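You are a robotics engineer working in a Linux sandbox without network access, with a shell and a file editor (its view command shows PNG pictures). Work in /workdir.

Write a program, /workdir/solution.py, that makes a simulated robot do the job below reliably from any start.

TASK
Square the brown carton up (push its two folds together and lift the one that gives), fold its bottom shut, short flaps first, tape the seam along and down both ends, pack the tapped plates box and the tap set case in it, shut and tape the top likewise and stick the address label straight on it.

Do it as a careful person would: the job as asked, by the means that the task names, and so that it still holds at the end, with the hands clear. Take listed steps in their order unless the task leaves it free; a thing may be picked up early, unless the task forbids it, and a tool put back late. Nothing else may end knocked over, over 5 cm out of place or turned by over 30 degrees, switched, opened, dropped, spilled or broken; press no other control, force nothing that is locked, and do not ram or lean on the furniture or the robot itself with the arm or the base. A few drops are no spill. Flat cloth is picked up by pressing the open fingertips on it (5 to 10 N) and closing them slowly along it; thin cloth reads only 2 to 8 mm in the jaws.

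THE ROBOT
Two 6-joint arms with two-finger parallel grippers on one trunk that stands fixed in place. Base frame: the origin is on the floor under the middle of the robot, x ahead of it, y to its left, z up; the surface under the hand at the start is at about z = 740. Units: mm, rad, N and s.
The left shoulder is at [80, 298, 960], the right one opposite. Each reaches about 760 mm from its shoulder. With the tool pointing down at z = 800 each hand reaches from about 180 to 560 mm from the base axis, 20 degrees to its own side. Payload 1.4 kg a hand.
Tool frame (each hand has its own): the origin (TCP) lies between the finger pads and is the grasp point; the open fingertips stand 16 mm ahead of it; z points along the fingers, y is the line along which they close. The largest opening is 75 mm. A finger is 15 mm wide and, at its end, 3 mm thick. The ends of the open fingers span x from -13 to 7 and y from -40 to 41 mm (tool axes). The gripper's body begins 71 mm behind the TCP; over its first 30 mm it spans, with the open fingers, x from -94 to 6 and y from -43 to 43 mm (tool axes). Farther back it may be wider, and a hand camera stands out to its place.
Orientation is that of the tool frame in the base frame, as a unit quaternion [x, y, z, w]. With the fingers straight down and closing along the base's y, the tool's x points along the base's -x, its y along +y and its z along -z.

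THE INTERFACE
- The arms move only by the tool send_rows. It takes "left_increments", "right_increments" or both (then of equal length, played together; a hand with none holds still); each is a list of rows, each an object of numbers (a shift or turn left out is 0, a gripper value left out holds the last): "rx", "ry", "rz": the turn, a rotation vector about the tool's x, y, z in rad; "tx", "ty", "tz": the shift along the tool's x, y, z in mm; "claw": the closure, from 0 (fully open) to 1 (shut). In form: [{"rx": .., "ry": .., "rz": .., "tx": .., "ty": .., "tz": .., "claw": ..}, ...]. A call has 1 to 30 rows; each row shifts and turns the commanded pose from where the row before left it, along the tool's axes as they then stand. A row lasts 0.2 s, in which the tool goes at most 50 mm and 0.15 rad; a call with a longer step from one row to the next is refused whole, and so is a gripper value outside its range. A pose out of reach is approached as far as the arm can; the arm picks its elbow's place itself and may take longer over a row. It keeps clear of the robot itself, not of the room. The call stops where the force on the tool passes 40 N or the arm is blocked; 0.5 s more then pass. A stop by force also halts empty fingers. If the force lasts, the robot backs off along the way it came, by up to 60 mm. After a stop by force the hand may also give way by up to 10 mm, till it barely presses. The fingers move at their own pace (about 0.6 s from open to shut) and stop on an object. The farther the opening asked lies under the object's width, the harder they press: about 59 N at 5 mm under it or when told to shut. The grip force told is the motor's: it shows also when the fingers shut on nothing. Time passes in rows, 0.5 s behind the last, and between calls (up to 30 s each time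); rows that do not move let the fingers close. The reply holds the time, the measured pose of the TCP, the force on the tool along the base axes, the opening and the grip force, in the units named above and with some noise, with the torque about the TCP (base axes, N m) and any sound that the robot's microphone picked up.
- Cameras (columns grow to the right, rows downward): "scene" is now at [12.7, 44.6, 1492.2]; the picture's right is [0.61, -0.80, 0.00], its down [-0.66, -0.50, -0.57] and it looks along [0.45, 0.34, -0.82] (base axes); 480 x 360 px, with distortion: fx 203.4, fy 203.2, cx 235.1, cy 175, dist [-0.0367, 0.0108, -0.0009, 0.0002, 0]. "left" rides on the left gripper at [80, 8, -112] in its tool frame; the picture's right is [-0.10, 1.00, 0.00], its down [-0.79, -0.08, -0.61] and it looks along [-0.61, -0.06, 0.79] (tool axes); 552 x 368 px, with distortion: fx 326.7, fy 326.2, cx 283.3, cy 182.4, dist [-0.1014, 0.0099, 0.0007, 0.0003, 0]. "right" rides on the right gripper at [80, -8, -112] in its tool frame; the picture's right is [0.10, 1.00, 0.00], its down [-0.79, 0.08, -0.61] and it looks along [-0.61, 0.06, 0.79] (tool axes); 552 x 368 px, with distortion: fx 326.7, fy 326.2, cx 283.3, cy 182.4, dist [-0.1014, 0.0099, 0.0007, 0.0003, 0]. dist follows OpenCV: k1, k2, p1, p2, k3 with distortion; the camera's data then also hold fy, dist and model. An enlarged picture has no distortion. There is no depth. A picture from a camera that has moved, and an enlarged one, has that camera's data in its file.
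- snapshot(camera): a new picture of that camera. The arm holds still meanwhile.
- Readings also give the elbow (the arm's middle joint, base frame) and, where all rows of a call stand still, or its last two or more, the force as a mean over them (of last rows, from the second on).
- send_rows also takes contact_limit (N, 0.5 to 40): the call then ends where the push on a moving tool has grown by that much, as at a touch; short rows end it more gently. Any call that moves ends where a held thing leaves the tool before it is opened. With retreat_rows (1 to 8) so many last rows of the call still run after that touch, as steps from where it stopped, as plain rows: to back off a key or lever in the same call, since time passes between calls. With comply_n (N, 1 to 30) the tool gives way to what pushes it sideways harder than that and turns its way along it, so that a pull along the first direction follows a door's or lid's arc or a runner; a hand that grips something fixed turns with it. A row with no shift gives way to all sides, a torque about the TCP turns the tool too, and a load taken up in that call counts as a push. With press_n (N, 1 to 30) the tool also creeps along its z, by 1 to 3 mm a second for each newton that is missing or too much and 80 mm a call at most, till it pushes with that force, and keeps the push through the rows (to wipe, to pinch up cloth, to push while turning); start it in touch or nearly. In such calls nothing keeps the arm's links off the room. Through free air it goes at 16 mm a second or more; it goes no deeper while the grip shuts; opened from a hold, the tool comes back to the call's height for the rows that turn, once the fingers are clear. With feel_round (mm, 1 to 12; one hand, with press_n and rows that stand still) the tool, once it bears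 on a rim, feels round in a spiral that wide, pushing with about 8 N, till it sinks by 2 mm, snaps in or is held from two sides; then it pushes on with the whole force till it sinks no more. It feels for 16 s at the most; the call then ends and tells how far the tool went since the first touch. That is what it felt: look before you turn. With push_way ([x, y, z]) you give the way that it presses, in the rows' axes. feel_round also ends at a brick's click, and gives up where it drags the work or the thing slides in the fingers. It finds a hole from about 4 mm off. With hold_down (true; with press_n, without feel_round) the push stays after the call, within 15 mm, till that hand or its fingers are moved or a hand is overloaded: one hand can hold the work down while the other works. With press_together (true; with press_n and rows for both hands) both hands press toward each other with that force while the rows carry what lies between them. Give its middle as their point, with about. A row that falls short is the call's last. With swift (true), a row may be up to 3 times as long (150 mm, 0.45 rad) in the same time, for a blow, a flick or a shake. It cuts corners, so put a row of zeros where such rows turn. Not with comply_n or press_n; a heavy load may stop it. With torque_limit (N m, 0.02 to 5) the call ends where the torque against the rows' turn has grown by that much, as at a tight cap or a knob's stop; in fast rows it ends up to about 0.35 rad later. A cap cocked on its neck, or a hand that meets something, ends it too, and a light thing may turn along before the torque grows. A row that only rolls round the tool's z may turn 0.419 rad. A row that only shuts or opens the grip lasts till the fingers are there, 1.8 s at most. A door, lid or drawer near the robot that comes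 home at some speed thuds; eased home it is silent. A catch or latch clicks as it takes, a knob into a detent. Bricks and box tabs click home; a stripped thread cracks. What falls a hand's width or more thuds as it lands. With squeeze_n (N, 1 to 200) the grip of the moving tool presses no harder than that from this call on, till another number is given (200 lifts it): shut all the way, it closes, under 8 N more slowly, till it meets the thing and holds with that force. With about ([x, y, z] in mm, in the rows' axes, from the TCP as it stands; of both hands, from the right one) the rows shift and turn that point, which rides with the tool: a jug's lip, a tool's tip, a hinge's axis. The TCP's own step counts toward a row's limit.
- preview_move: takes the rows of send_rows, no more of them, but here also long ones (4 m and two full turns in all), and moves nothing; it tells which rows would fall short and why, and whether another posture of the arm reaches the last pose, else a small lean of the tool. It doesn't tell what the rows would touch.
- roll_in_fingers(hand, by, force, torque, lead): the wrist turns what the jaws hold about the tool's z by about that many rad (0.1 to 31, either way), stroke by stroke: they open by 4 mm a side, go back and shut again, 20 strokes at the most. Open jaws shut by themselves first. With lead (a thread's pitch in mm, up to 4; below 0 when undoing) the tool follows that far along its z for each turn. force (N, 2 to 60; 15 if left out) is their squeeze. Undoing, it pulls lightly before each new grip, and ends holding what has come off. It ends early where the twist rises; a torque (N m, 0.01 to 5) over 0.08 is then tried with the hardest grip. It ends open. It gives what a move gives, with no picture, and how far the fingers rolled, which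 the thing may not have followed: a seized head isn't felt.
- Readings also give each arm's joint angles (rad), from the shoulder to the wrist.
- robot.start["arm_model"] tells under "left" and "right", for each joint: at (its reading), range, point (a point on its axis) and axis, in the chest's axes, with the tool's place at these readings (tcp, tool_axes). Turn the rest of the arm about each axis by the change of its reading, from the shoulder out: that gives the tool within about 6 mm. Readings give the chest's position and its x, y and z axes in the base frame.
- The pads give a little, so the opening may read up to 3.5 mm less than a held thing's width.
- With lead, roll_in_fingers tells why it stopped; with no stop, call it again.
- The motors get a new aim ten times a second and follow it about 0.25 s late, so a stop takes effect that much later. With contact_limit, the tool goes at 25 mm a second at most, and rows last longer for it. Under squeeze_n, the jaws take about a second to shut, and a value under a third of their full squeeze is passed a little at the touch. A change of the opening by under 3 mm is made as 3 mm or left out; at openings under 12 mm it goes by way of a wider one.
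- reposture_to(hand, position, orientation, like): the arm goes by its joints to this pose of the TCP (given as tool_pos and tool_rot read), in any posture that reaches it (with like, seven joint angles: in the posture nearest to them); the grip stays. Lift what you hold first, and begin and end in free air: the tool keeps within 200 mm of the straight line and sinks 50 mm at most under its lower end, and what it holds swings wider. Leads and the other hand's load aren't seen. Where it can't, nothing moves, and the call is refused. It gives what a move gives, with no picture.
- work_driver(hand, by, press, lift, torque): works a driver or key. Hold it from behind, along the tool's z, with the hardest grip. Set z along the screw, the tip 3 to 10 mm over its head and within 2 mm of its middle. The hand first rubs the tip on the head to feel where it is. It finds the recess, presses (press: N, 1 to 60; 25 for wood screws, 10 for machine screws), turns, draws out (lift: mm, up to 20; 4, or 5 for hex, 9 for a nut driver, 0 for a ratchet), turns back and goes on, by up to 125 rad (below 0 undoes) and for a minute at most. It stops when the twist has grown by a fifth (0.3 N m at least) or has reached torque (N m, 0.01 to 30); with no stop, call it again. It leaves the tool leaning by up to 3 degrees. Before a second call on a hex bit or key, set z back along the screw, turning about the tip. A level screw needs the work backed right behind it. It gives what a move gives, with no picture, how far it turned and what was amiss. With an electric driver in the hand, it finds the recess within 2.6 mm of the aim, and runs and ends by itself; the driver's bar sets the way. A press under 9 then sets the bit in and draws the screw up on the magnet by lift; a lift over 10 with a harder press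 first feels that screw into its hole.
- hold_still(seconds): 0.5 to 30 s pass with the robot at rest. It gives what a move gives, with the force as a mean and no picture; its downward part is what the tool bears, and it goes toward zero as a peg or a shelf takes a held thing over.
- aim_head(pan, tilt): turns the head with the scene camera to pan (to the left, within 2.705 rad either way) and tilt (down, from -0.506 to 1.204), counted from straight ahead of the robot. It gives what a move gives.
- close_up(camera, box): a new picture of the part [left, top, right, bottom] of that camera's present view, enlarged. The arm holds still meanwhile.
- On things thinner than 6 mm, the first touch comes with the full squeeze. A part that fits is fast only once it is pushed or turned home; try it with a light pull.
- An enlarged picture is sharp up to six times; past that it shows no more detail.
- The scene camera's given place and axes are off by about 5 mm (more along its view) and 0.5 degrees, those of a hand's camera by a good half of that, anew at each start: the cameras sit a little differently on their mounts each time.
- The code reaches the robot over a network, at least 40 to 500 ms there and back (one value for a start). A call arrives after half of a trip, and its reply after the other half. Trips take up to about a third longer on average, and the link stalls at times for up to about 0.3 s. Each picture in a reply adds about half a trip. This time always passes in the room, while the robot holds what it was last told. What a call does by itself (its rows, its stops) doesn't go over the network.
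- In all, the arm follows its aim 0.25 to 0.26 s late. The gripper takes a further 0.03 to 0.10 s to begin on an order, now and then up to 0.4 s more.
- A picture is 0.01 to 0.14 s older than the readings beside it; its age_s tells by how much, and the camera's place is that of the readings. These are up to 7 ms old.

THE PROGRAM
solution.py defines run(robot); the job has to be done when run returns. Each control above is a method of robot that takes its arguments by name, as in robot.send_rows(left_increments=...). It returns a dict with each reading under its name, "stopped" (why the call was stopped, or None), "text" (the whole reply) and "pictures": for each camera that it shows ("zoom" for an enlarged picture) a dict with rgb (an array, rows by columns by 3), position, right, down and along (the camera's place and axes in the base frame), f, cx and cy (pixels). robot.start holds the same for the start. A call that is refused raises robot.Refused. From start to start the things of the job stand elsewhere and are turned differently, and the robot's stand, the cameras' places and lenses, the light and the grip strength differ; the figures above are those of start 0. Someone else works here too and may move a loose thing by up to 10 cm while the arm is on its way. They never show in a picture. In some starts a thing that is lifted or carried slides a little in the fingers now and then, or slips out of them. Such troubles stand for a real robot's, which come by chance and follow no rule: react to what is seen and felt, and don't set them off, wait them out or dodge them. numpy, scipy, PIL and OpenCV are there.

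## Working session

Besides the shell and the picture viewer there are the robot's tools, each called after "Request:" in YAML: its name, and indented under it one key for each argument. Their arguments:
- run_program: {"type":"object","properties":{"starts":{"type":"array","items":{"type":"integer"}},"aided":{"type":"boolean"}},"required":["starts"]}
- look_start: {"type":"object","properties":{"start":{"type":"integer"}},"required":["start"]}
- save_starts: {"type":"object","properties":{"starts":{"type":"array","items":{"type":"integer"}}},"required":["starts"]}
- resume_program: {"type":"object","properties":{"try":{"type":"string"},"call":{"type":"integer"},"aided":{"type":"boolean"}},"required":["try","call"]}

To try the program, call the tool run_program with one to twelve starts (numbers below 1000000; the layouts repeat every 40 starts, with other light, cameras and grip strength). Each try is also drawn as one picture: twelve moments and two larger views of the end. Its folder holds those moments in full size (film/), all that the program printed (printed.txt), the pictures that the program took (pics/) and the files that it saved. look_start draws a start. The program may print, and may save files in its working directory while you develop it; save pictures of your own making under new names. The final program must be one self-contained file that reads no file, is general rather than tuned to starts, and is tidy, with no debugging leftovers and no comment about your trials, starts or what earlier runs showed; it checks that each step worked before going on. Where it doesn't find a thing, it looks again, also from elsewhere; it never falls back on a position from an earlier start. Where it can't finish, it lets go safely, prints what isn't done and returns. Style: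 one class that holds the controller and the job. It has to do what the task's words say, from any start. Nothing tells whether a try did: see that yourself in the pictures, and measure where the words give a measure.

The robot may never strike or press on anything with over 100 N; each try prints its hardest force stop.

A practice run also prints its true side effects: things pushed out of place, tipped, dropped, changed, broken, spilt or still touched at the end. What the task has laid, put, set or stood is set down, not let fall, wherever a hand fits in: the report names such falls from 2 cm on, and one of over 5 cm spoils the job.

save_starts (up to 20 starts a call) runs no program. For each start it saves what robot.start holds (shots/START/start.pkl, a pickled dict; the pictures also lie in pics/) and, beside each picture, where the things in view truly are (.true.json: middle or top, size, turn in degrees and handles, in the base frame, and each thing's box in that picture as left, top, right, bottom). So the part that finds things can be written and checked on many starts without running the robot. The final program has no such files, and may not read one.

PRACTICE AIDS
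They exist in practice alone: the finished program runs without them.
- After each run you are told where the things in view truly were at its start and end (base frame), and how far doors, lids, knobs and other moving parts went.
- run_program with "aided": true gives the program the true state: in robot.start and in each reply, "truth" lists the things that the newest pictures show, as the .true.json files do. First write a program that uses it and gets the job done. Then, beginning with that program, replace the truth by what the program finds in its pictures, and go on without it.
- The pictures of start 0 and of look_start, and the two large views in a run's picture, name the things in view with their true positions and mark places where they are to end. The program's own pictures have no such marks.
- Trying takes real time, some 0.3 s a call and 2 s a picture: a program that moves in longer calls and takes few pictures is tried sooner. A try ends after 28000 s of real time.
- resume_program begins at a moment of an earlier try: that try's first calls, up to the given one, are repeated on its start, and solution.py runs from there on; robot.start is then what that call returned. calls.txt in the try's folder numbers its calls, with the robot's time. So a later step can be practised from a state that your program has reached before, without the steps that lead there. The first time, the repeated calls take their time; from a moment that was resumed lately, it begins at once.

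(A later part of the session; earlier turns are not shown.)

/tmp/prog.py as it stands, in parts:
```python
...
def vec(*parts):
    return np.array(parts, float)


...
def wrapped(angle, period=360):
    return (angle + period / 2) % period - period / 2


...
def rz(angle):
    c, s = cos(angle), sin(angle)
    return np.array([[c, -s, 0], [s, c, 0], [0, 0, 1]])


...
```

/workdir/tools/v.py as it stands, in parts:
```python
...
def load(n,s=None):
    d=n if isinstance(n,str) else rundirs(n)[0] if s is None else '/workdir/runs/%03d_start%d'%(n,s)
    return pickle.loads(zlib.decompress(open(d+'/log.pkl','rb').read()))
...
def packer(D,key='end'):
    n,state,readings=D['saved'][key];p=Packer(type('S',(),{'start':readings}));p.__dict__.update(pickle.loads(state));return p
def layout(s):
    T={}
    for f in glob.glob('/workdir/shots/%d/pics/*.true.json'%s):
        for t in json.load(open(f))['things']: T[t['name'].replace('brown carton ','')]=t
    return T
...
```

```bash
cd /workdir && cat prog/40_look.py dev/dev.py tools/v.py
```

```text
    # Looking

    def picture(self, camera, box=None):
        """A new picture, with the camera's true pose and the part that the arms hide."""
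        if box:
            shot = self.call('close_up', camera=camera, box=box)['pictures']['zoom']
        else:
            shot = self.call('snapshot', camera=camera)['pictures'][camera]
        given = pose(shot['position'], np.column_stack([shot['right'], shot['down'], shot['along']]))
        picture = {'rgb': np.asarray(shot['rgb']), 'given': given, 'dist': shot.get('dist', np.zeros(5)),
                   'focus': vec(shot['f'], shot.get('fy', shot['f'])), 'middle': vec(shot['cx'], shot['cy'])}
        hidden = np.zeros(picture['rgb'].shape[:2], np.uint8)
        if camera == 'scene':
            picture['pose'] = given @ nudge(self.errors[camera + ' camera'])
            for ball in np.vstack([self.balls(hand) for hand in SIDE]):
                radius = (ball[3] + 16) * shot['f'] / max(at(inv(given), ball[:3])[2], 200)
                cv2.circle(hidden, project(picture, ball[:3]).astype(int).tolist(), int(radius), 1, -1)
        else:
            picture['pose'] = self.tool(camera) @ inv(self.read_pose(camera)) @ given @ nudge(self.errors[camera + ' camera'])
        return dict(picture, hidden=hidden > 0)

    def view(self, points, margin=40):
        """An enlarged picture of the scene camera that holds the points."""
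        pixels = project(self.scene, np.reshape(points, (-1, 1, 3)) + CORNERS * (margin, margin, 0)).reshape(-1, 2)
        size = vec(*self.scene['rgb'].shape[1::-1])
        half = size / 2 * np.clip((np.ptp(pixels, axis=0) / size).max(), 1 / 6, 1)
        middle = np.clip((pixels.min(0) + pixels.max(0)) / 2, half, size - half)
        return self.picture('scene', np.r_[middle - half, middle + half].round().astype(int).tolist())

    def spot(self, name, picture, middle, span, freedom=()):
        """A thing's state from a picture, within a span round the middle, and how well it fits."""
        alike = sum((bulk(other, self.things[other]) for other in SOUGHT[name][2] if other in self.things), [])
        picture = dict(picture, hidden=picture['hidden'] | silhouette(picture, alike))
        solid = shape(name, np.r_[0, 0, 0, middle[3:]])
        if name in ('leaflet', 'label', 'tapped plates box'):
            state, fit = find_bright(picture, solid[0], middle, span)
            return state, fit + 0.25
        mask = colour_mask(picture, name, self.grey)
        state = np.r_[find_coloured(picture, mask, solid, middle[:3], span), middle[3:]]
        return fit_outline(picture, mask, lambda state: shape(name, state), state, np.r_[30, 30, 15, freedom])

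    def overview(self):
        return self.view([(220, -500, TABLE), (220, 520, TABLE), (760, 0, 1020)], 10)

    def find(self, name):
        """Seeks a thing all over the table, with the hands out of the way and from several turns of the head."""
        self.stand_clear()
        middle, span, _ = SOUGHT[name]
        middle = np.r_[middle[:3], self.things.get(name, middle)[3:]]
        for pan in (0, 0.3, -0.3):
            if pan:
                self.turn_head(pan)
            state, _ = self.spot(name, self.overview(), middle, span)
            state, fit = self.spot(name, self.view(corners(shape(name, state))), state, (15, 15, 10))
            if pan:
                self.turn_head(0)
            if fit > 0.7:
                self.things[name] = state
                return state
        raise RuntimeError(f'the {name} is not to be seen')

    def turn_head(self, pan):
        self.call('aim_head', pan=pan, tilt=0.95)
        self.scene = self.picture('scene')

    def survey(self):
        self.turn_head(0)
        self.stand_clear()
        self.grey = table_colour(self.overview())
        for name in SOUGHT:
            self.find(name)

    def outlooks(self, hand, plane, count):
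        """Poses from which a hand's camera sees the middle of a plane, each unlike the others."""
        solid, poses = self.obstacles() + TABLE_TOP, []
        for _ in range(1000):
            eye = self.random.uniform((200, -100, 880), (560, 420, 1160)) * (1, SIDE[hand], 1)
            sight = unit(plane[:3, 3] - eye)
            T = tip_pose(eye, axes(sight, AHEAD) @ rz(self.random.uniform(0, 360)) @ ry(24), CAMERA)
            if (sight @ plane[:3, 2] < -0.55 and 150 < norm(plane[:3, 3] - eye) < 480 and self.slack(hand, T) > 10
                    and gap(self.balls(hand, T, 75), solid) > 55):
                poses.append(T)
        if len(poses) <= count:
            return poses
        joints = np.array([ik(hand, T) for T in poses]) * (2, 2, 2, 1.5, 1.5, 0.7)
        chosen = [np.argmax(norm(joints - joints.mean(0)))]
        while len(chosen) < count:
            chosen.append(np.argmax(cdist(joints, joints[chosen]).min(1)))
        return [poses[k] for k in chosen]

    def views_from(self, hand, T, sheets):
        """What a hand's camera sees of the printed sheets from a pose."""
        self.travel(hand, T, 75)
        self.wait(0.5)
        picture, read = self.picture(hand), self.read_pose(hand)
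        rounds = ((3, 36), (1.5, 8), (1, 5)) if len(sheets) == 1 else ((1.2, 16), (0.8, 5))
        seen = {name: pixels for name, sheet in sheets.items() if (pixels := sighting(sheet, picture, rounds))}
        return [{'hand': hand, 'joints': ik(hand, read), 'seen': seen,
                 'picture': dict(picture, pose=inv(read) @ picture['given'])}] if seen else []

    def calibrate(self):
        """Finds the errors of the arms and the cameras' mounts from printed things that all the cameras see."""
        self.survey()
        sheets, views = {}, []
        for tour in ({'leaflet': 7}, {'label': 4, 'tap set case': 4}):
            for name in tour:
                B, half = shape(name, self.things[name])[0]
                sheets[name] = self.view(corners([(B, half)]), 15), B @ pose(UP * half[2]), half - 8
            for hand in SIDE:
                poses = [T for name, count in tour.items() for T in self.outlooks(hand, sheets[name][1], count)]
                for T in sorted(poses, key=lambda T: ik(hand, T)[5]):
                    views += self.views_from(hand, T, sheets)
                self.stand_clear(hand)
            self.dbg = sheets, views
            self.errors = adjustment(sheets, views)
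            self.survey()
            errors(self)


import base64, pickle, time, traceback, zlib
np.set_printoptions(precision=1, suppress=True, linewidth=200)
LOG, TRUTH, SAVED, PICS = [], {}, {}, []


def note_truth(reply):
    for t in reply.get('truth') or []:
        TRUTH[t['name'].replace('brown carton ', '')] = dict(t, n=len(LOG))


class Dev(Packer):
    def call(self, control, **arguments):
        reply = super().call(control, **arguments)
        who = [f.name for f in traceback.extract_stack() if f.name not in ('call', 'play', 'run', '<module>')][-5:]
        LOG.append(dict({k: v for k, v in reply.items() if k != 'pictures'}, control=control, who=who,
                        tool={h: self.tool(h) for h in SIDE}, aim={h: self.aim(h) for h in SIDE}))
        note_truth(reply)
        if control in ('send_rows', 'hold_still'):
            extra = [l for l in reply['text'].split('\n') if not l.startswith(('time_s', 'left_', 'right_', 'chest', 'head p', 'stop')) and 'joints allow' not in l]
            if extra or reply['stopped']:
                print('  #%d' % (len(LOG) + OFFSET), who[-3:], (reply['stopped'] or '')[:110], [e[:150] for e in extra])
        return reply

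    def picture(self, camera, box=None):
        p = super().picture(camera, box)
        PICS.append(dict(p, camera=camera, n=len(LOG) + OFFSET, things=dict(self.things), read={h: self.read_pose(h) for h in SIDE}, tool={h: self.tool(h) for h in SIDE}, truth=dict(TRUTH)))
        return p

    def checkpoint(self, key):
        SAVED[key] = (len(LOG) + OFFSET, pickle.dumps({k: v for k, v in self.__dict__.items() if k not in ('robot', 'readings')}),
                      {k: v for k, v in self.readings.items() if k not in ('pictures', 'truth', 'arm_model')})


def tflaps(end):
    return [round(TRUTH.get(k + ' ' + end + ' flap', {}).get('now', -99)) for k in ('front', 'back', 'left', 'right')]


def tcarton():
    try:
        W = {k: np.array(TRUTH[k]['centre']) for k in ('left wall', 'right wall')}
        stale = [k for k in W if TRUTH[k]['n'] != len(LOG)]
        return '%s yaw %.1f wall %.0f bottom %s top %s%s' % ((W['left wall'] + W['right wall']) / 2, bearing(W['left wall'] - W['right wall']) - 90, TRUTH['left wall'].get('now', -1), tflaps('bottom'), tflaps('top'), ' STALE' * bool(stale))
    except KeyError:
        return ''


def run(robot):
    p = Dev.__new__(Dev)
    if RESUME:
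        state, readings = pickle.loads(zlib.decompress(base64.b64decode(RESUME)))
        p.__init__(type('Start', (), {'start': {**readings, **robot.start}}))
        p.__dict__.update(pickle.loads(state), robot=robot)
    else:
        p.__init__(robot)
    note_truth(robot.start)
    t0 = time.process_time()
    try:
        experiment(p)
    except Exception:
        print(traceback.format_exc()[-900:])
    finally:
        p.checkpoint('end')
        print('calls', len(LOG), 'pics', len(PICS), 'cpu %.0f' % (time.process_time() - t0))
        open('log.pkl', 'wb').write(zlib.compress(pickle.dumps(dict(log=LOG, saved=SAVED, pics=PICS, offset=OFFSET)), 1))


def tstate(name):
    T = TRUTH
    try:
        if name == 'carton':
            a, b = (vec(*T[k]['centre']) for k in ('brown carton', 'back wall'))
            return vec(*((a + b) / 2)[:2], T['brown carton']['yaw'] + 90)
        if name == 'gun':
            g = T['red tape gun']
            return vec(*(g['handles'][0] + rz(g['yaw']) @ vec(131, 24, 0))[:2], g['yaw'])
        t = T['address label' if name == 'label' else name]
        return vec(*t['centre'][:2], t['yaw'] + 90 * (name == 'label'))
    except KeyError:
        return np.full(3, np.nan)


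def errors(p):
    for name in list(p.things)[1:]:
        e = p.things[name][:3] - tstate(name)
        print(name[:6], np.r_[e[:2], wrapped(e[2], 180)], end=' ')
    print()


def blind(p):
    p.call('aim_head', pan=0, tilt=-0.5); p.picture('scene')
import sys,json,pickle,glob,os,zlib,time
exec(compile(''.join(open(f).read() for f in sorted(glob.glob('/workdir/prog/*.py'))),'/tmp/prog.py','exec'))
open('/tmp/prog.py','w').write(''.join(open(f).read() for f in sorted(glob.glob('/workdir/prog/*.py'))))
np.set_printoptions(precision=1,suppress=True,linewidth=200)
def rundirs(n): return sorted(glob.glob('/workdir/runs/%03d_*'%n),key=lambda d:int(d.split('start')[1]))
def load(n,s=None):
    d=n if isinstance(n,str) else rundirs(n)[0] if s is None else '/workdir/runs/%03d_start%d'%(n,s)
    return pickle.loads(zlib.decompress(open(d+'/log.pkl','rb').read()))
def tile(ims,cols,out='/workdir/view/a.png',scale=1):
    ims=[i['rgb'] if isinstance(i,dict) else i for i in ims]
    ims=[np.uint8(i*255) if i.dtype==bool else np.uint8(np.clip(i,0,255)) for i in ims]
    H=max(i.shape[0] for i in ims);W=max(i.shape[1] for i in ims)
    M=np.zeros((((len(ims)+cols-1)//cols)*H,cols*W,3),np.uint8)
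    for k,i in enumerate(ims): M[k//cols*H:k//cols*H+i.shape[0],k%cols*W:k%cols*W+i.shape[1]]=i if i.ndim==3 else i[...,None]
    cv2.imwrite(out,cv2.resize(M[:,:,::-1],None,fx=scale,fy=scale,interpolation=cv2.INTER_AREA if scale<1 else cv2.INTER_CUBIC))
def draw(p,solid,im=None,col=(0,255,255),hid=True):
    im=p['rgb'].copy() if im is None else im
    if hid: cv2.drawContours(im,cv2.findContours(np.uint8(p['hidden']),cv2.RETR_LIST,cv2.CHAIN_APPROX_NONE)[0],-1,(255,0,255),1)
    for c in (corners(solid) if solid else []): cv2.polylines(im,[cv2.convexHull(np.int32(np.clip(project(p,c),-9999,9999)*16))],True,col,1,cv2.LINE_AA,4)
    return im
def packer(D,key='end'):
    n,state,readings=D['saved'][key];p=Packer(type('S',(),{'start':readings}));p.__dict__.update(pickle.loads(state));return p
def layout(s):
    T={}
    for f in glob.glob('/workdir/shots/%d/pics/*.true.json'%s):
        for t in json.load(open(f))['things']: T[t['name'].replace('brown carton ','')]=t
    return T
def rect(p,F,hx,hy,s=3,grid=10):
    U,V=np.meshgrid(np.arange(-hx,hx,1/s),np.arange(hy,-hy,-1/s));uv=project(p,at(F,np.stack([U,V,0*U],-1))).astype(np.float32)
    im=cv2.remap(p['rgb'],uv[...,0],uv[...,1],cv2.INTER_CUBIC)
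    if grid:
        g=im.copy();g[(hy%grid)*s::grid*s]=g[:,(hx%grid)*s::grid*s]=(0,255,255);g[hy*s]=g[:,hx*s]=(255,0,0);im=cv2.addWeighted(im,.7,g,.3,0)
    return im
```

```bash
cd /workdir && for f in gun e3 e4 e7 e16 e10 e11; do echo "#### $f"; cat exp/$f.py; done; cat exp/d2.py
```

```text
#### gun
def gun_grip(beta,u=35,flip=1):
    b=np.radians(beta)
    return pose((u-235,33,-3),axes((np.sin(b),0,-np.cos(b)),vec(-np.cos(b),0,-np.sin(b)))@rz(180*flip))
def gun_pose(p,a,d=vec(-1,0,0)):
    a=np.radians(a);u=-(d*np.cos(a)+UP*np.sin(a));v=-d*np.sin(a)+UP*np.cos(a)
    return pose(p,np.column_stack([u,v,np.cross(u,v)]))
def loaded(h,T,*loads):
    q=ik(h,T)[0]
    return fk(h,q+sum(joint_torques(h,q,p,np.array(f,float)) for p,f in loads)/STIFFNESS)
def gun_cmd(G,grip,F=(0,0,0)):
    return loaded(R,G@grip,(at(G,(-120,48,0)),(0,0,4)),(G[:3,3],F))
def gun_true(c):
    g=c.T['red tape gun'];return pose(g['handles'][0],rz(g['yaw']))@pose((235,-33,0))
GRIP=gun_grip(15,42)
def take_gun(c):
    c.move(right=pose((300,-350,950),DOWN),claws={R:75})
    G=gun_true(c);g0=gun_grip(0,35,0)
    c.swing(right=shifted(G@g0,UP*70));c.move(right=G@g0,v=100);c.grip(R,0);c.say('grip',R)
    roll=at(G,(-104,57,0));G2=pose(roll,rz(-80))@pose((104,-57,0))
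    c.move(right=[shifted(pose(roll,rz(a))@pose((104,-57,0)),UP*10)@g0 for a in np.linspace(c.T['red tape gun']['yaw'],-80,10)]+[G2@g0],v=100)
    c.grip(R,60);c.move(right=shifted(G2@g0,UP*70));G=gun_true(c);print(G[:3,3],G2[:3,3],np.degrees(ik(R,G@GRIP)[0]))
    c.swing(right=shifted(G@GRIP,UP*70));c.move(right=G@GRIP,v=100);c.grip(R,0);c.say('grip',R)
    c.move(right=gun_cmd(shifted(G,UP*150),GRIP));gun_say(c,GRIP,'lifted')
def gun_say(c,grip,tag):
    G=c.tool(R)@inv(grip);g=c.T.get('red tape gun',{'n':-1})
    print('#%d %s roller'%(c.n,tag),G[:3,3],'F',c.force(R),'M',c.now['right_ft_torque'],'o',c.now['right_opening'],*(('dC',g['centre']-at(G,(93.4-235,50,0)),'dH',g['handles'][0]-at(G,(-235,33,0))) if g['n']==c.n else ()))
    return G
def wall_pose(p,n,e,g,cam):
    g=np.radians(g)
    return tip(p,axes(n*np.sin(g)+e*np.cos(g),cam*(n*np.cos(g)-e*np.sin(g))))
def carton_true(c):
    """frame with x along the length, z toward the bottom flaps"""
    print('   ',{k:c.T[k]['centre'] for k in ('brown carton','left wall','right wall','back wall') if k in c.T and c.T[k]['n']==c.n})
def flip(c,P0,P1,half,yaw=0,squeeze=5,s0=40,g=60):
    M=rz(yaw)
    def hands(P,s,gap,F=0):
        out={}
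        for h in (L,R):
            n=M@vec(0,1 if h==R else -1,0);p=P-n*(half+gap)
            out[h]=loaded(h,wall_pose(p,n,M@ry(s if h==R else 70)@vec(1,0,0),g,-1),(p,n*F))
        return out
    c.swing(**hands(P0+UP*60,s0+20,40),claws={L:0,R:70});c.move(**hands(P0,s0,30));c.move(**hands(P0,s0,2),v=60);c.say('at',L,R);c.move(**hands(P0,s0,2,squeeze),v=30);c.say('squeezed',L,R);c.state()
    top=max(P0[2],P1[2])+28
    W=[hands(P0+UP*15,s0,2,squeeze)]+[hands(vec(*(P0+(P1-P0)*k)[:2],min(top,P0[2]+15+k*150)),s0+90*k,2,squeeze) for k in np.linspace(0.1,1,10)]
    c.move(**{h:[w[h] for w in W] for h in (L,R)},v=100);c.say('turned',L,R);c.state();c.zoom(P1,90)
    c.move(**hands(P1,s0+90,2,squeeze),v=50);c.state();c.move(**hands(P1,s0+90,30),v=50);c.state();carton_true(c)
    c.move(**hands(P1+UP*40,s0+50,60))
def pinch(P,gap,F=0,g=50,yaw=0,half=102,lift=0):
    out={}
    for h in (L,R):
        n=rz(yaw)@vec(0,1 if h==R else -1,0);p=P-n*(half+gap)
        far=(yaw>0)==(h==R);a=yaw*0.2 if far else yaw*0.7;m=rz(a-yaw)@n
        T=tip(p,axes(m*np.sin(np.radians(g))-UP*np.cos(np.radians(g)),rz(a)@vec(-1,0,0)))
        out[h]=loaded(h,eased(h,T),(p,n*F+UP*lift))
    return out
def both(W): return {h:[w[h] for w in W] for h in (L,R)}
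def cframe(c):
    """centre and yaw (0: length along y)"""
    W={k:np.array(c.T[k]['centre']) for k in ('brown carton','left wall','right wall','back wall')}
    stale=[k for k in W if c.T[k]['n']!=c.n]
    if stale: print('stale',stale)
    d=W['left wall']-W['right wall'];e=W['back wall']-W['brown carton']
    a=np.degrees(np.arctan2(-d[0],d[1]));a=(a+70)%180-70
    return (W['left wall']+W['right wall'])/2,a
def flaps(c,end='bottom'): print('     flaps',[c.T.get(k+' '+end+' flap',{}).get('now') for k in ('left','right','front','back')],c.T['brown carton']['centre'],c.T['brown carton']['yaw'],c.T['brown carton']['tilt'])
def carry(c,Q,Y,up=28):
    c.snap();P,y=cframe(c);P=P+UP*up;Q=vec(*Q,P[2])
    c.move(**pinch(P+UP*70,30,yaw=y),claws={L:0,R:0});c.move(**pinch(P,20,yaw=y));c.move(**pinch(P,2,4,yaw=y),v=50)
    c.move(**both([pinch(P+(Q-P)*k+UP*10,2,4,yaw=y+(Y-y)*k) for k in np.linspace(0,1,10)]+[pinch(Q,2,4,yaw=Y)]),v=80)
    c.move(**pinch(Q,25,yaw=Y),v=60);c.move(**pinch(Q+UP*110,25,yaw=Y,g=30))
def fold(c,C,h,half,M0,goal,rot,end='bottom',steps=(20,45,70)):
    """C: frame at hinge height, +x toward the flap to fold"""
    o=L if h==R else R
    def hands(a,gap=0):
        A=np.radians(a);r=np.interp(a,[45,90],[58,50]);n=C[:3,:3]@vec(-np.cos(A),0,-np.sin(A))
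        p=at(C,(half-r*np.sin(A),0,r*np.cos(A)))-n*3
        F=n*M0*np.interp(a,[0,17,50,90],[0,1,0.95,0.55])/r
        b=at(C,(-half-3-gap,0,-16))
        return {h:loaded(h,eased(h,tip(p,rot[h](a))),(p,F)),o:loaded(o,eased(o,tip(b,rot[o](0))),(b,-F*(1,1,0)*(a<90)))}
    H=hands(-20,20)
    c.move(**{k:[eased(k,shifted(H[k],UP*(C[2,3]+95-at(H[k],TIP)[2]))),H[k]] for k in H},claws={L:0,R:0});c.move(**hands(0),v=60);a0=0
    for a in steps+(goal,):
        c.move(**both([hands(b) for b in np.linspace(a0,a,1+abs(a-a0)//5)[1:]]),v=100);c.say(str(a),h,o);flaps(c,end);a0=a
    c.wait(8)
    c.move(**{h:[hands(b,20)[h] for b in range(goal,89,-15)]+[eased(h,shifted(hands(90)[h],UP*100))],o:[hands(90,20)[o],eased(o,shifted(hands(90,20)[o],UP*110))]},v=100);flaps(c,end)
SG={L:1,R:-1}
def shorts(c,goal,end='bottom'):
    for h in (L,R):
        c.snap();P,y=cframe(c)
        fold(c,pose(P+UP*42,rz(y+90*SG[h])),h,102,400,goal,{k:lambda a,k=k:rz(y)@axes((0.45,-SG[k]*np.interp(a,[0,60,120],[1.2,0.6,0.15]),-1),vec(-1,0,0)) for k in SG},end)
def longs(c,goal,end='bottom'):
    for h in (L,R):
        c.snap();P,y=cframe(c)
        fold(c,pose(P+UP*46,rz(y+(0 if h==L else 180))),h,72,600,goal,{k:lambda a,k=k:axes((0.2 if k==L else 0.6,-SG[k]*np.interp(a,[0,90],[1.2,0.6]),-1),vec(-1,0,0)) for k in SG},end)
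def flap_pose(h,C,half,a,r,o,tilt,lean,F=0,off=0):
    """C +x toward this hand's flap. inner finger's outer tip on the flap at radius r; tilt outward; lean along the hinge (away from robot)"""
    A=np.radians(a);X=C[:3,0];Y=C[:3,1]*np.sign(C[:3,1]@vec(1,-SG[h]*0.5,0))
    n=-X*np.cos(A)-UP*np.sin(A)
    p=at(C,(half-r*np.sin(A),0,r*np.cos(A)))-n*2+Y*off
    z=-X*np.sin(np.radians(tilt))-UP*np.cos(np.radians(tilt))
    rot=axes(z*np.cos(np.radians(lean))+Y*np.sin(np.radians(lean)),-Y)
    s=np.sign(rot[:,1]@-X)
    return loaded(h,tip(p,rot,(0,s*(o/2+2),15)),(p,n*F))
def hold_pose(h,C,half,z,lean,F=0,off=0):
    X=C[:3,0];Y=C[:3,1]*np.sign(C[:3,1]@vec(1,-SG[h]*0.5,0));p=at(C,(half,0,z))+Y*off
    return loaded(h,tip(p,axes(-UP*np.cos(np.radians(lean))+Y*np.sin(np.radians(lean)),-Y)),(p,-X*F))
CAP=vec(.02,.025,.025,.22,.22,.15)
def servo(c,goals,gain=1,**opt):
    out={}
    for h,g in goals.items():
        dq=np.clip(gain*(ik(h,c.cmd[h])[0]-ik(h,c.tool(h))[0]),-CAP,CAP)
        out[h]=[fk(h,ik(h,T)[0]+dq) for T in (g if isinstance(g,list) else [g])]
    return c.move(**out,**opt)
def fold2(c,h,C,half,goal,lean,hold,end='bottom'):
    o=L if h==R else R
    fp=lambda a:flap_pose(h,C,half,a,np.interp(a,[40,90],[55,45]),60,np.interp(a,[0,30,130],[0,25,0]),lean)
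    a=5
    for k in range(16):
        servo(c,{h:fp(a),o:hold},v=100)
        s=np.sign(c.tool(h)[:3,1]@-C[:3,0])
        t=at(inv(C),at(c.tool(h),(0,s*32,15))-(at(c.tool(o),TIP)-at(hold,TIP))*(1,1,0))
        now=np.degrees(np.arctan2(half-t[0],t[2]))+2
        print('   %.0f/%.0f r%.0f true %s'%(a,now,np.hypot(half-t[0],t[2]),[round(c.T.get(k+' '+end+' flap',{'now':-99})['now']) for k in ('left','right','front','back')]),end='')
        if now>goal-4:break
        a=min(goal,max(a,now+22))
    print();return fp(goal)
#### e3
def experiment(c):
    c.head(0,0.95);c.snap()
    k=c.T['brown carton']; C=pose(k['centre'][:2]+[740],rz(k['yaw']+90))
    RL=axes((0,-np.sin(0.9),-np.cos(0.9)),vec(-1,0,0))
    RR=axes((0,0.15,-1),vec(-1,0,0))
    def arc(th,r): return C@tip((-15,-100-r*np.cos(np.radians(th)),r*np.sin(np.radians(th))),RR)
    Lp=C@tip((-15,102,1),RL,(0,0,15))
    c.swing(left=shifted(Lp,vec(0,15,100)),right=shifted(arc(1,155),UP*100),claws={L:0,R:0})
    c.move(left=shifted(Lp,vec(0,15,0)),right=arc(1,155),v=100);c.say('down',L,R)
    c.move(left=Lp,right=arc(1,142),v=30);c.say('in',L,R);c.state()
    c.move(right=arc(1,135),v=30);c.say('in',L,R);c.zoom(C[:3,3]+vec(0,-70,50),90);c.state()
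    c.move(right=[arc(5,130),arc(10,127),arc(20,125)],v=50);c.say('20',L,R);c.state()
    th=20
    for goal in (45,70,90,105,115):
        c.move(right=[arc(t,125) for t in np.arange(th,goal+1,5)],v=100);c.say(str(goal),R);c.zoom(C[:3,3]+vec(0,-70,50),90);c.state()
        th=goal-40
        c.move(right=[arc(t,125) for t in np.arange(goal,th-1,-5)],v=100);c.state()
    c.wait(10);c.state()
#### e4
def experiment(c):
    C=pose((412,-10,740))
    RR=axes((0,0.15,-1),vec(-1,0,0))
    def arc(th,r): return C@tip((-15,-100-r*np.cos(np.radians(th)),r*np.sin(np.radians(th))),RR)
    th=78
    for goal in (0,125,135):
        if goal:
            c.move(right=[arc(t,125) for t in np.arange(th,goal+1,5)],v=100);c.say(str(goal),R,L);c.zoom(C[:3,3]+vec(0,-70,50),90);c.state()
            c.wait(5)
            th=goal
        for t2 in (85,65,45):
            if t2<th:
                c.move(right=[arc(t,125) for t in np.arange(th,t2-1,-5)],v=100);c.say('back %d'%t2,R);c.state();th=t2
    c.wait(10);c.state()
#### e7
def pinch(P,gap,F=0,g=50,yaw=0,half=102):
    out={}
    for h in (L,R):
        n=rz(yaw)@vec(0,1 if h==R else -1,0);p=P-n*(half+gap)
        T=tip(p,axes(n*np.sin(np.radians(g))-UP*np.cos(np.radians(g)),rz(yaw)@vec(-1,0,0)))
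        out[h]=loaded(h,T,(p,n*F))
    return out
def experiment(c):
    c.move(left=shifted(c.cmd[L],vec(0,20,100)),right=shifted(c.cmd[R],UP*50))
    P=vec(404-30,-14,812)
    c.swing(**pinch(P+UP*20,30),claws={L:0,R:0});c.move(**pinch(P,2),v=50);c.say('at',L,R)
    c.move(**pinch(P,2,4),v=50);c.say('sq',L,R);c.state()
    for k in range(1,8):
        c.move(**pinch(P+UP*16*k,2,4),v=50);c.say('up',L,R);c.state()
    c.zoom(P+UP*50,90)
    c.move(**pinch(P+UP*74,2,4),v=30);c.say('down',L,R);c.state()
    c.move(**pinch(P+UP*74,30),v=30);c.state();carton_true(c);c.zoom(P+UP*50,90)
#### e16
def experiment(c):
    c.snap();P0,y=cframe(c);print(P0,y)
    P=P0+rz(y)@vec(0,0,25)
    c.move(**pinch(P+UP*90,30,yaw=y));c.move(**pinch(P,25,yaw=y));c.move(**pinch(P,2,6,yaw=y),v=50)
    for k in range(6):
        c.move(**pinch(P-UP*4*k,2,6,yaw=y),v=20);print(k,at(c.tool(L),TIP),at(c.tool(R),TIP),c.force(L),c.force(R))
    c.move(**pinch(P,15,yaw=y),v=50)
    P=P0+rz(y)@vec(-30,0,-15)
    c.move(**pinch(P,15,yaw=y));c.move(**pinch(P,2,6,yaw=y),v=50)
    for k in range(1,7):
        c.move(**pinch(P+UP*8*k,2,6,yaw=y),v=40);flaps(c,'top')
    c.zoom(P+UP*50,90)
    for z in (835,825,817):
        P[2]=z;c.move(**pinch(P,2,6,yaw=y),v=30);flaps(c,'top')
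    c.move(**pinch(P,30,yaw=y),v=30);c.state();carton_true(c);c.move(**pinch(P+UP*130,40,yaw=y,g=30));c.zoom(P,90)
#### e10
def experiment(c):
    c.snap();P,y=cframe(c);C={h:pose(P+UP*42,rz(y+90*SG[h])) for h in SG}
    c.move(left=[hold_pose(L,C[L],160,90,24),hold_pose(L,C[L],102,90,24)],right=flap_pose(R,C[R],102,-25,55,0,35,24))
    c.move(left=[c.cmd[L]]*3+[hold_pose(L,C[L],102,25,24)],right=flap_pose(R,C[R],102,-20,55,60,35,24),claws={L:60,R:60});c.grip(L,0);c.say('held',L);c.state()
    a0=-20
    def fp(a): return flap_pose(R,C[R],102,a,np.interp(a,[40,90],[55,45]),np.interp(a,[110,160],[60,22]),np.interp(a,[40,130],[35,0]),24,np.interp(a,[0,15,50,90],[0,6,6,4]))
    for a in (5,10,15,20,30,45,60,75,90,110,130,140,150,160):
        c.move(right=[fp(b) for b in np.linspace(a0,a,1+abs(a-a0)//5)[1:]],claws={R:np.interp(a,[110,160],[60,22])},v=100);a0=a
        o=c.now['right_opening'];t=at(inv(C[R])@c.tool(R),(0,o/2+2,15))-vec(102,0,0);F=-C[R][:3,:3].T@c.force(R)
        print(a,'flap',c.T['right bottom flap']['now'],c.T['left bottom flap']['now'],c.T['left wall']['now'],'tip',t,'F',F,'FL',c.force(L),o)
    c.zoom(P+UP*50,70);c.wait(8)
    c.move(right=[fp(b) for b in range(150,60,-10)],claws={R:60},v=60);c.state()
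#### e11
def experiment(c):
    c.snap();P,y=cframe(c);C={h:pose(P+UP*46,rz(y+(0 if h==L else 180))) for h in SG}
    H=fold2(c,R,C[R],72,90,0,c.tool(L))
    c.move(left=c.tool(L));c.grip(L,60)
    c.move(left=[hold_pose(L,C[L],72,95,35),hold_pose(L,C[L],125,95,35),flap_pose(L,C[L],72,-15,55,60,0,30)]);flaps(c)
    H2=fold2(c,L,C[L],72,90,30,H);flaps(c);c.say('',L,R)
    c.wait(8);c.zoom(P,70)
    c.move(**{h:[flap_pose(h,C[h],72,b,50,60,20,30*(h==L)) for b in range(85,20,-10)] for h in SG});flaps(c)
def experiment(p):
    p.calibrate();print(*[v["hand"][0]+":"+"".join(k[1]+str(len(a[0])) for k,a in v["seen"].items()) for v in p.dbg[1]])
    p.checkpoint('cal');del p.dbg;p.checkpoint(1)
    for h in SIDE:
        k=p.things['carton'];P=at(on_table(k),(0,SIDE[h]*150,0));rot=axes(-UP+0.2*LEFT*-SIDE[h],-AHEAD)
        p.travel(h,eased(h,tip_pose(P+UP*50,rot)),0);o=[]
        for z in (14,11,8,5,2):
            p.move({h:eased(h,tip_pose(P+UP*z,rot))},40);o.append(at(p.tool(h),[(7,0,16),(-5,0,16)])[:,2].min()-740)
        print(h,np.array(o));p.move({h:shifted(p.aim(h),UP*30)});p.stand_clear(h)
    blind(p)
```

```bash
cd /workdir && for f in e12 e13 e14 e19; do echo "#### $f"; cat exp/$f.py; done; grep -n "def down\|def tilted\|def tip\|def Rax\|def frame" -A6 src/base.py | head -60
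```

```text
#### e12
def experiment(c):
    c.snap();P,y=cframe(c);d=rz(y)@vec(0,1,0);top=P+UP*47.5
    c.move(**{h:eased(h,shifted(c.cmd[h],vec(0,SG[h]*60,40))) for h in SG})
    take_gun(c)
    RL=axes(-d*0.5-UP*0.87,d)
    c.move(left=tip(top+d*50+UP*60,RL),claws={L:50})
    for z in (30,15,5,0): servo(c,{L:tip(top+d*50+UP*z,RL)},v=60);c.say('press',L);flaps(c)
    g=lambda s,z,a,F=(0,0,0):gun_cmd(gun_pose(top+d*s+UP*z,a,d),GRIP,F)
    for a in (90,100,110,120): print(a,np.degrees(ik(R,g(-150,-50,a))[0]),np.degrees(ik(R,g(-116,12,a))[0]))
    c.swing(right=g(-190,30,105));c.move(right=g(-135,-55,105));gun_say(c,GRIP,'ready');c.zoom(top,90)
#### e13
def experiment(c):
    c.snap();P,y=cframe(c);d=rz(y)@vec(0,1,0);top=P+UP*47.5;e=rz(y)@vec(1,0,0)
    g=lambda s,z,a,F=(0,0,0):gun_cmd(gun_pose(top+d*s+UP*z+vec(-4,-4,6)+e*4,a,d),GRIP,F)
    def look(tag,z=1):
        G=c.tool(R)@inv(GRIP);q=G[:3,3]-top-vec(-4,-4,6);F=c.force(R);print('#%d'%c.n,tag,'s %.1f e %.1f z %.1f Fd %.1f Fz %.1f'%(q@d,q@e,q[2],F@d,F[2]),c.now['right_ft_torque'],end='');flaps(c)
        if z:c.zoom(G[:3,3]-d*30,55)
    c.move(right=[g(-116,-5,105,d*3),g(-116,28,100),g(-90,28,95)],v=50);look('over',0)
    c.move(right=g(-90,12,95,-UP*6),v=30);look('down')
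    c.move(right=g(-65,12,95,-UP*6),v=30);look('top',0)
    c.move(right=g(-40,12,95,-UP*6),v=30);look('top')
    c.move(left=[shifted(c.tool(L),UP*30),shifted(c.tool(L),vec(-30,200,60))],v=100);look('L off')
    for s,a in ((0,90),(40,80),(80,70),(98,65)):
        c.move(right=g(s,12,a,-UP*6),v=30);look('top',s in(40,98))
#### e14
def experiment(c):
    c.snap();P,y=vec(408.5,-16.5,856),50.2;d=rz(y)@vec(0,1,0);top=P+UP*47.5;e=rz(y)@vec(1,0,0)
    g=lambda s,z,a,F=(0,0,0):gun_cmd(gun_pose(top+d*s+UP*z+vec(-4,-4,6)+e*4,a,d),GRIP,F)
    def look(tag,z=0):
        G=c.tool(R)@inv(GRIP);q=G[:3,3]-top-vec(-4,-4,6);F=c.force(R);print('#%d'%c.n,tag,'s %.1f e %.1f z %.1f a %.1f Fd %.1f Fz %.1f'%(q@d,q@e,q[2],np.degrees(np.arctan2(-G[2,0],-G[:3,0]@d)),F@d,F[2]),c.now['right_ft_torque'],c.T['brown carton']['centre'])
        if z:c.snap(L)
    RL=axes((-0.1,-0.85,-0.5),vec(-1,0,0.4));p=top+d*10+e*55
    c.move(left=[tip(p+vec(0,100,40),RL),tip(p+UP*20,RL)],claws={L:0});c.move(left=loaded(L,tip(p,RL),(p,-UP*8)),v=50);c.say('L',L)
    c.move(right=[g(98,25,65),g(130,25,65),g(130,-8,65)],v=50);look('over')
    c.move(right=g(116,-8,65,-d*2),v=30);look('wall',1)
    c.move(right=g(116,-30,65,-d*2),v=30);look('down')
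    c.move(right=g(116,-55,65,-d*4),v=30);look('down',1)
    for a in (58,52,47,42):
        c.move(right=g(116,-55,a,-d*4),v=30);look('tilt')
    c.move(right=g(150,-55,55),v=30);look('off',1)
    c.move(right=g(150,60,65),v=60);look('up',1)
    c.swing(right=gun_cmd(gun_pose(vec(400,-220,950),90,d),GRIP));c.zoom(top,60)
#### e19
def lab(c):
    t=c.T['address label'];print('   label',t['n']==c.n,t['centre'],t['yaw'],t['tilt'],t['size'],t['foot_top_z'],'feeder',c.T['label feeder']['centre'])
def experiment(c):
    c.head(0.2,0.95);t=c.T['address label'];X=vec(*t['centre']);c.zoom(X,40)
    E=X+vec(-57,0,0)
    for roll in (90,-90):
        rot=axes(ry(28)@vec(1,0,0),-UP)@rz(roll);print(roll,np.degrees(ik(L,tip(E,rot))[0]))
    rot=axes(ry(28)@vec(1,0,0),vec(0,-1,0))
    c.move(left=shifted(c.cmd[L],UP*20),claws={L:30});c.swing(left=tip(E+vec(-30,0,80),rot),right=pose((430,20,850),axes((0.5,1,-0.25),-UP)@ry(30)));c.move(left=tip(E+vec(-15,0,0),rot));c.snap(L);c.snap(R)
    c.move(left=tip(E+vec(14,0,0),rot),v=40);c.say('in',L);lab(c);c.snap(R);c.grip(L,0);c.say('grip',L);lab(c);c.snap(R)
    for d in ((4,0,3),(-15,0,10),(-50,0,20),(-100,0,30),(-120,0,80)):
        c.move(left=tip(E+d,rot),v=40);c.say('pull',L);lab(c)
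    c.snap(R);c.snap(L);c.zoom(X+vec(-80,0,40),60)
```

View /workdir/start0/pics/000_scene.png

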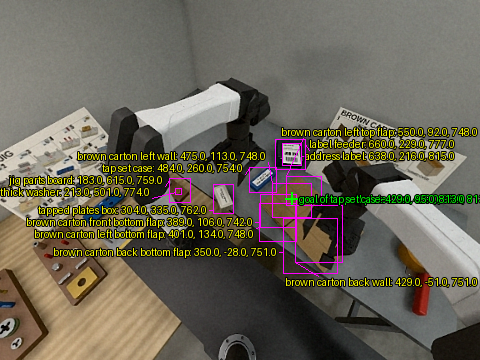

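```bash
cd /workdir && cat > tools/lay.py <<'EOF'
exec(open('/workdir/tools/v.py').read())
def things_of(s):
    T=layout(s);o={}
    if 'back wall' in T and 'brown carton' in T:
        a,b=(vec(*T[k]['centre']) for k in ('brown carton','back wall'));o['carton']=np.r_[((a+b)/2)[:2],wrapped(T['brown carton']['yaw']+90,180),90,88,np.zeros(8)]
    if 'red tape gun' in T:
        g=T['red tape gun'];o['gun']=vec(*(g['handles'][0]+rz(g['yaw'])@vec(126,25,0))[:2],g['yaw'])
    for n in ('tap set case','tapped plates box','label'):
        t=T.get('address label' if n=='label' else n)
        if t: o[n]=vec(*t['centre'][:2],wrapped(t['yaw']+90*(n=='label'),180))
    return o
if __name__=='__main__':
    print(layout(0).keys())
    for s in range(20): print(s,{k[:6]:v[:3].round().tolist() for k,v in things_of(s).items()})
    for s in (0,5):
        p=packer(load(44,s),1);print(p.things)
EOF
python3 tools/lay.py; ls runs | tail -30; cat runs/044_start0/printed.txt; tail -3 runs/044_start0/calls.txt
```

```text
dict_keys(['brown carton', 'tapped plates box', 'inside', 'tap set case', 'address label', 'back bottom flap', 'back wall', 'front bottom flap', 'left bottom flap', 'back top flap', 'left wall', 'thick washer', 'front top flap', 'left top flap', 'jig parts board', 'label feeder'])
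0 {'carton': [448.0, 16.0, -16.0], 'tap se': [484.0, 260.0, -9.0], 'tapped': [304.0, 335.0, 59.0], 'label': [638.0, 216.0, 31.0]}
1 {'carton': [434.0, -116.0, 10.0], 'gun': [461.0, -340.0, 13.0], 'tap se': [476.0, 280.0, 62.0], 'tapped': [333.0, 189.0, -58.0], 'label': [607.0, 229.0, -2.0]}
2 {'carton': [374.0, -87.0, -3.0], 'gun': [481.0, -367.0, 12.0], 'tap se': [424.0, 304.0, 53.0], 'tapped': [326.0, 169.0, 88.0], 'label': [584.0, 254.0, 11.0]}
3 {'carton': [398.0, -190.0, 7.0], 'tap se': [467.0, 98.0, -8.0], 'tapped': [368.0, 230.0, 86.0], 'label': [495.0, 268.0, -4.0]}
4 {'carton': [398.0, -11.0, 33.0], 'tap se': [441.0, 233.0, 19.0], 'tapped': [264.0, 300.0, 23.0], 'label': [570.0, 259.0, -6.0]}
5 {'carton': [451.0, -134.0, 6.0], 'gun': [510.0, -379.0, 6.0], 'tap se': [498.0, 132.0, -47.0], 'tapped': [319.0, 178.0, -23.0], 'label': [625.0, 240.0, 17.0]}
6 {'carton': [408.0, -69.0, -26.0], 'tap se': [444.0, 295.0, -59.0], 'tapped': [354.0, 160.0, 7.0], 'label': [560.0, 257.0, -14.0]}
7 {'carton': [430.0, -138.0, 24.0], 'tap se': [412.0, 140.0, -87.0], 'tapped': [383.0, 286.0, -43.0], 'label': [622.0, 166.0, -2.0]}
8 {'carton': [480.0, -80.0, 12.0], 'tap se': [519.0, 269.0, 76.0], 'tapped': [410.0, 183.0, 88.0], 'label': [623.0, 200.0, 14.0]}
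9 {'carton': [430.0, -70.0, 12.0], 'gun': [471.0, -369.0, 8.0], 'tap se': [483.0, 289.0, 62.0], 'tapped': [341.0, 169.0, 26.0], 'label': [600.0, 253.0, 16.0]}
10 {'carton': [462.0, -130.0, 0.0], 'gun': [532.0, -413.0, 10.0], 'tap se': [545.0, 78.0, 6.0], 'tapped': [397.0, 123.0, 3.0], 'label': [622.0, 190.0, 0.0]}
11 {'carton': [379.0, -107.0, 25.0], 'gun': [476.0, -373.0, 9.0], 'tap se': [497.0, 253.0, 60.0], 'tapped': [333.0, 181.0, -59.0], 'label': [610.0, 261.0, 7.0]}
12 {'carton': [448.0, -122.0, -7.0], 'gun': [522.0, -372.0, 0.0], 'tap se': [518.0, 185.0, 88.0], 'tapped': [302.0, 198.0, 4.0], 'label': [650.0, 175.0, 4.0]}
13 {'carton': [431.0, -142.0, 5.0], 'gun': [510.0, -403.0, 17.0], 'tap se': [448.0, 189.0, 87.0], 'tapped': [343.0, 181.0, -32.0], 'label': [546.0, 237.0, -1.0]}
14 {'carton': [462.0, -130.0, 0.0], 'gun': [532.0, -413.0, 10.0], 'tap se': [507.0, 114.0, 71.0], 'tapped': [384.0, 226.0, 10.0], 'label': [622.0, 190.0, 0.0]}
15 {'carton': [500.0, -130.0, 8.0], 'gun': [501.0, -385.0, 7.0], 'tap se': [520.0, 302.0, 88.0], 'tapped': [375.0, 273.0, -77.0], 'label': [681.0, 176.0, -7.0]}
16 {'carton': [406.0, -56.0, 6.0], 'tap se': [391.0, 370.0, 12.0], 'tapped': [394.0, 205.0, -32.0], 'label': [637.0, 281.0, 25.0]}
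17 {'carton': [380.0, -92.0, 6.0], 'tap se': [483.0, 198.0, -67.0], 'tapped': [286.0, 150.0, -42.0], 'label': [612.0, 228.0, -6.0]}
18 {'tap se': [524.0, 285.0, 79.0], 'tapped': [501.0, 128.0, -38.0], 'label': [631.0, 167.0, 12.0]}
19 {'carton': [412.0, -80.0, 0.0], 'gun': [482.0, -363.0, 10.0], 'tap se': [418.0, 320.0, 0.0], 'tapped': [283.0, 189.0, 40.0], 'label': [572.0, 240.0, 0.0]}
{'leaflet': array([639.2, -80.5,  -0.2]), 'label': array([630.3, 216. ,  31. ]), 'gun': array([ 528.1, -351.1,    2.4]), 'carton': array([439.5,  16.8, -16.1,  90. ,  88. ,   0. ,   0. ,   0. ,   0. ,   0. ,   0. ,   0. ,   0. ]), 'tap set case': array([476.1, 261.2,  -9.5]), 'tapped plates box': array([295.8, 335.8,  59.3])}
{'leaflet': array([ 646.5, -141.8,    0.5]), 'label': array([620.9, 240.2,  16.4]), 'gun': array([ 510.2, -374.4,    6.9]), 'carton': array([ 447.4, -133.9,    6.3,   90. ,   88. ,    0. ,    0. ,    0. ,    0. ,    0. ,    0. ,    0. ,    0. ]), 'tap set case': array([493.2, 132.7, -47.2]), 'tapped plates box': array([314.3, 178.9, -22.6])}
024_start19
025_start19
026_start19
027_start19
028_start19
029_start19
030_start19
031_start19
032_start19
033_start19
034_start19
035_start19
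036_start19
037_start19
038_start19
039_start1
039_start19
039_start2
039_start9
040_start0
040_start3
041_start0
042_start0
042_start3
042_start5
043_start0
043_start3
043_start5
044_start0
044_start5
cost 6.3 14
label [-10.4  -3.8  -0.1] gun [-10.4   3.    0.3] carton [-9.  -1.7 -0.2] tap se [-9.3 -2.7 -0.5] tapped [-8.2 -4.   0.4] 
cost 5.0 29
label [-7.7  0.  -0. ] gun [-8.9  3.4  0.4] carton [-8.5  0.3 -0.1] tap se [-7.9  1.2 -0.5] tapped [-8.2  0.8  0.3] 
l:e101 l:e75 l:e111 l:e108 l:e81 l:e76 l:e87 r:e98 r:e92 r:e82 r:e87 r:e107 r:e95 r:e91 l:a9a16 l:a22a15 l:a9a16 l:e13a22a15 l:e48a22a16 l:e39a17a16 l:e53a19a16 l:a16 r:a22 r:a15 r:e5 r:e25a16 r:e24a7 r:e23a20a15 r:a16
left [12.4  9.4  6.8  6.3  5.8]
right [14.6 11.6  8.6  8.   7.3]
calls 163 pics 76 cpu 21
161 266.7 s send_rows
162 269.1 s aim_head
163 269.4 s snapshot
```

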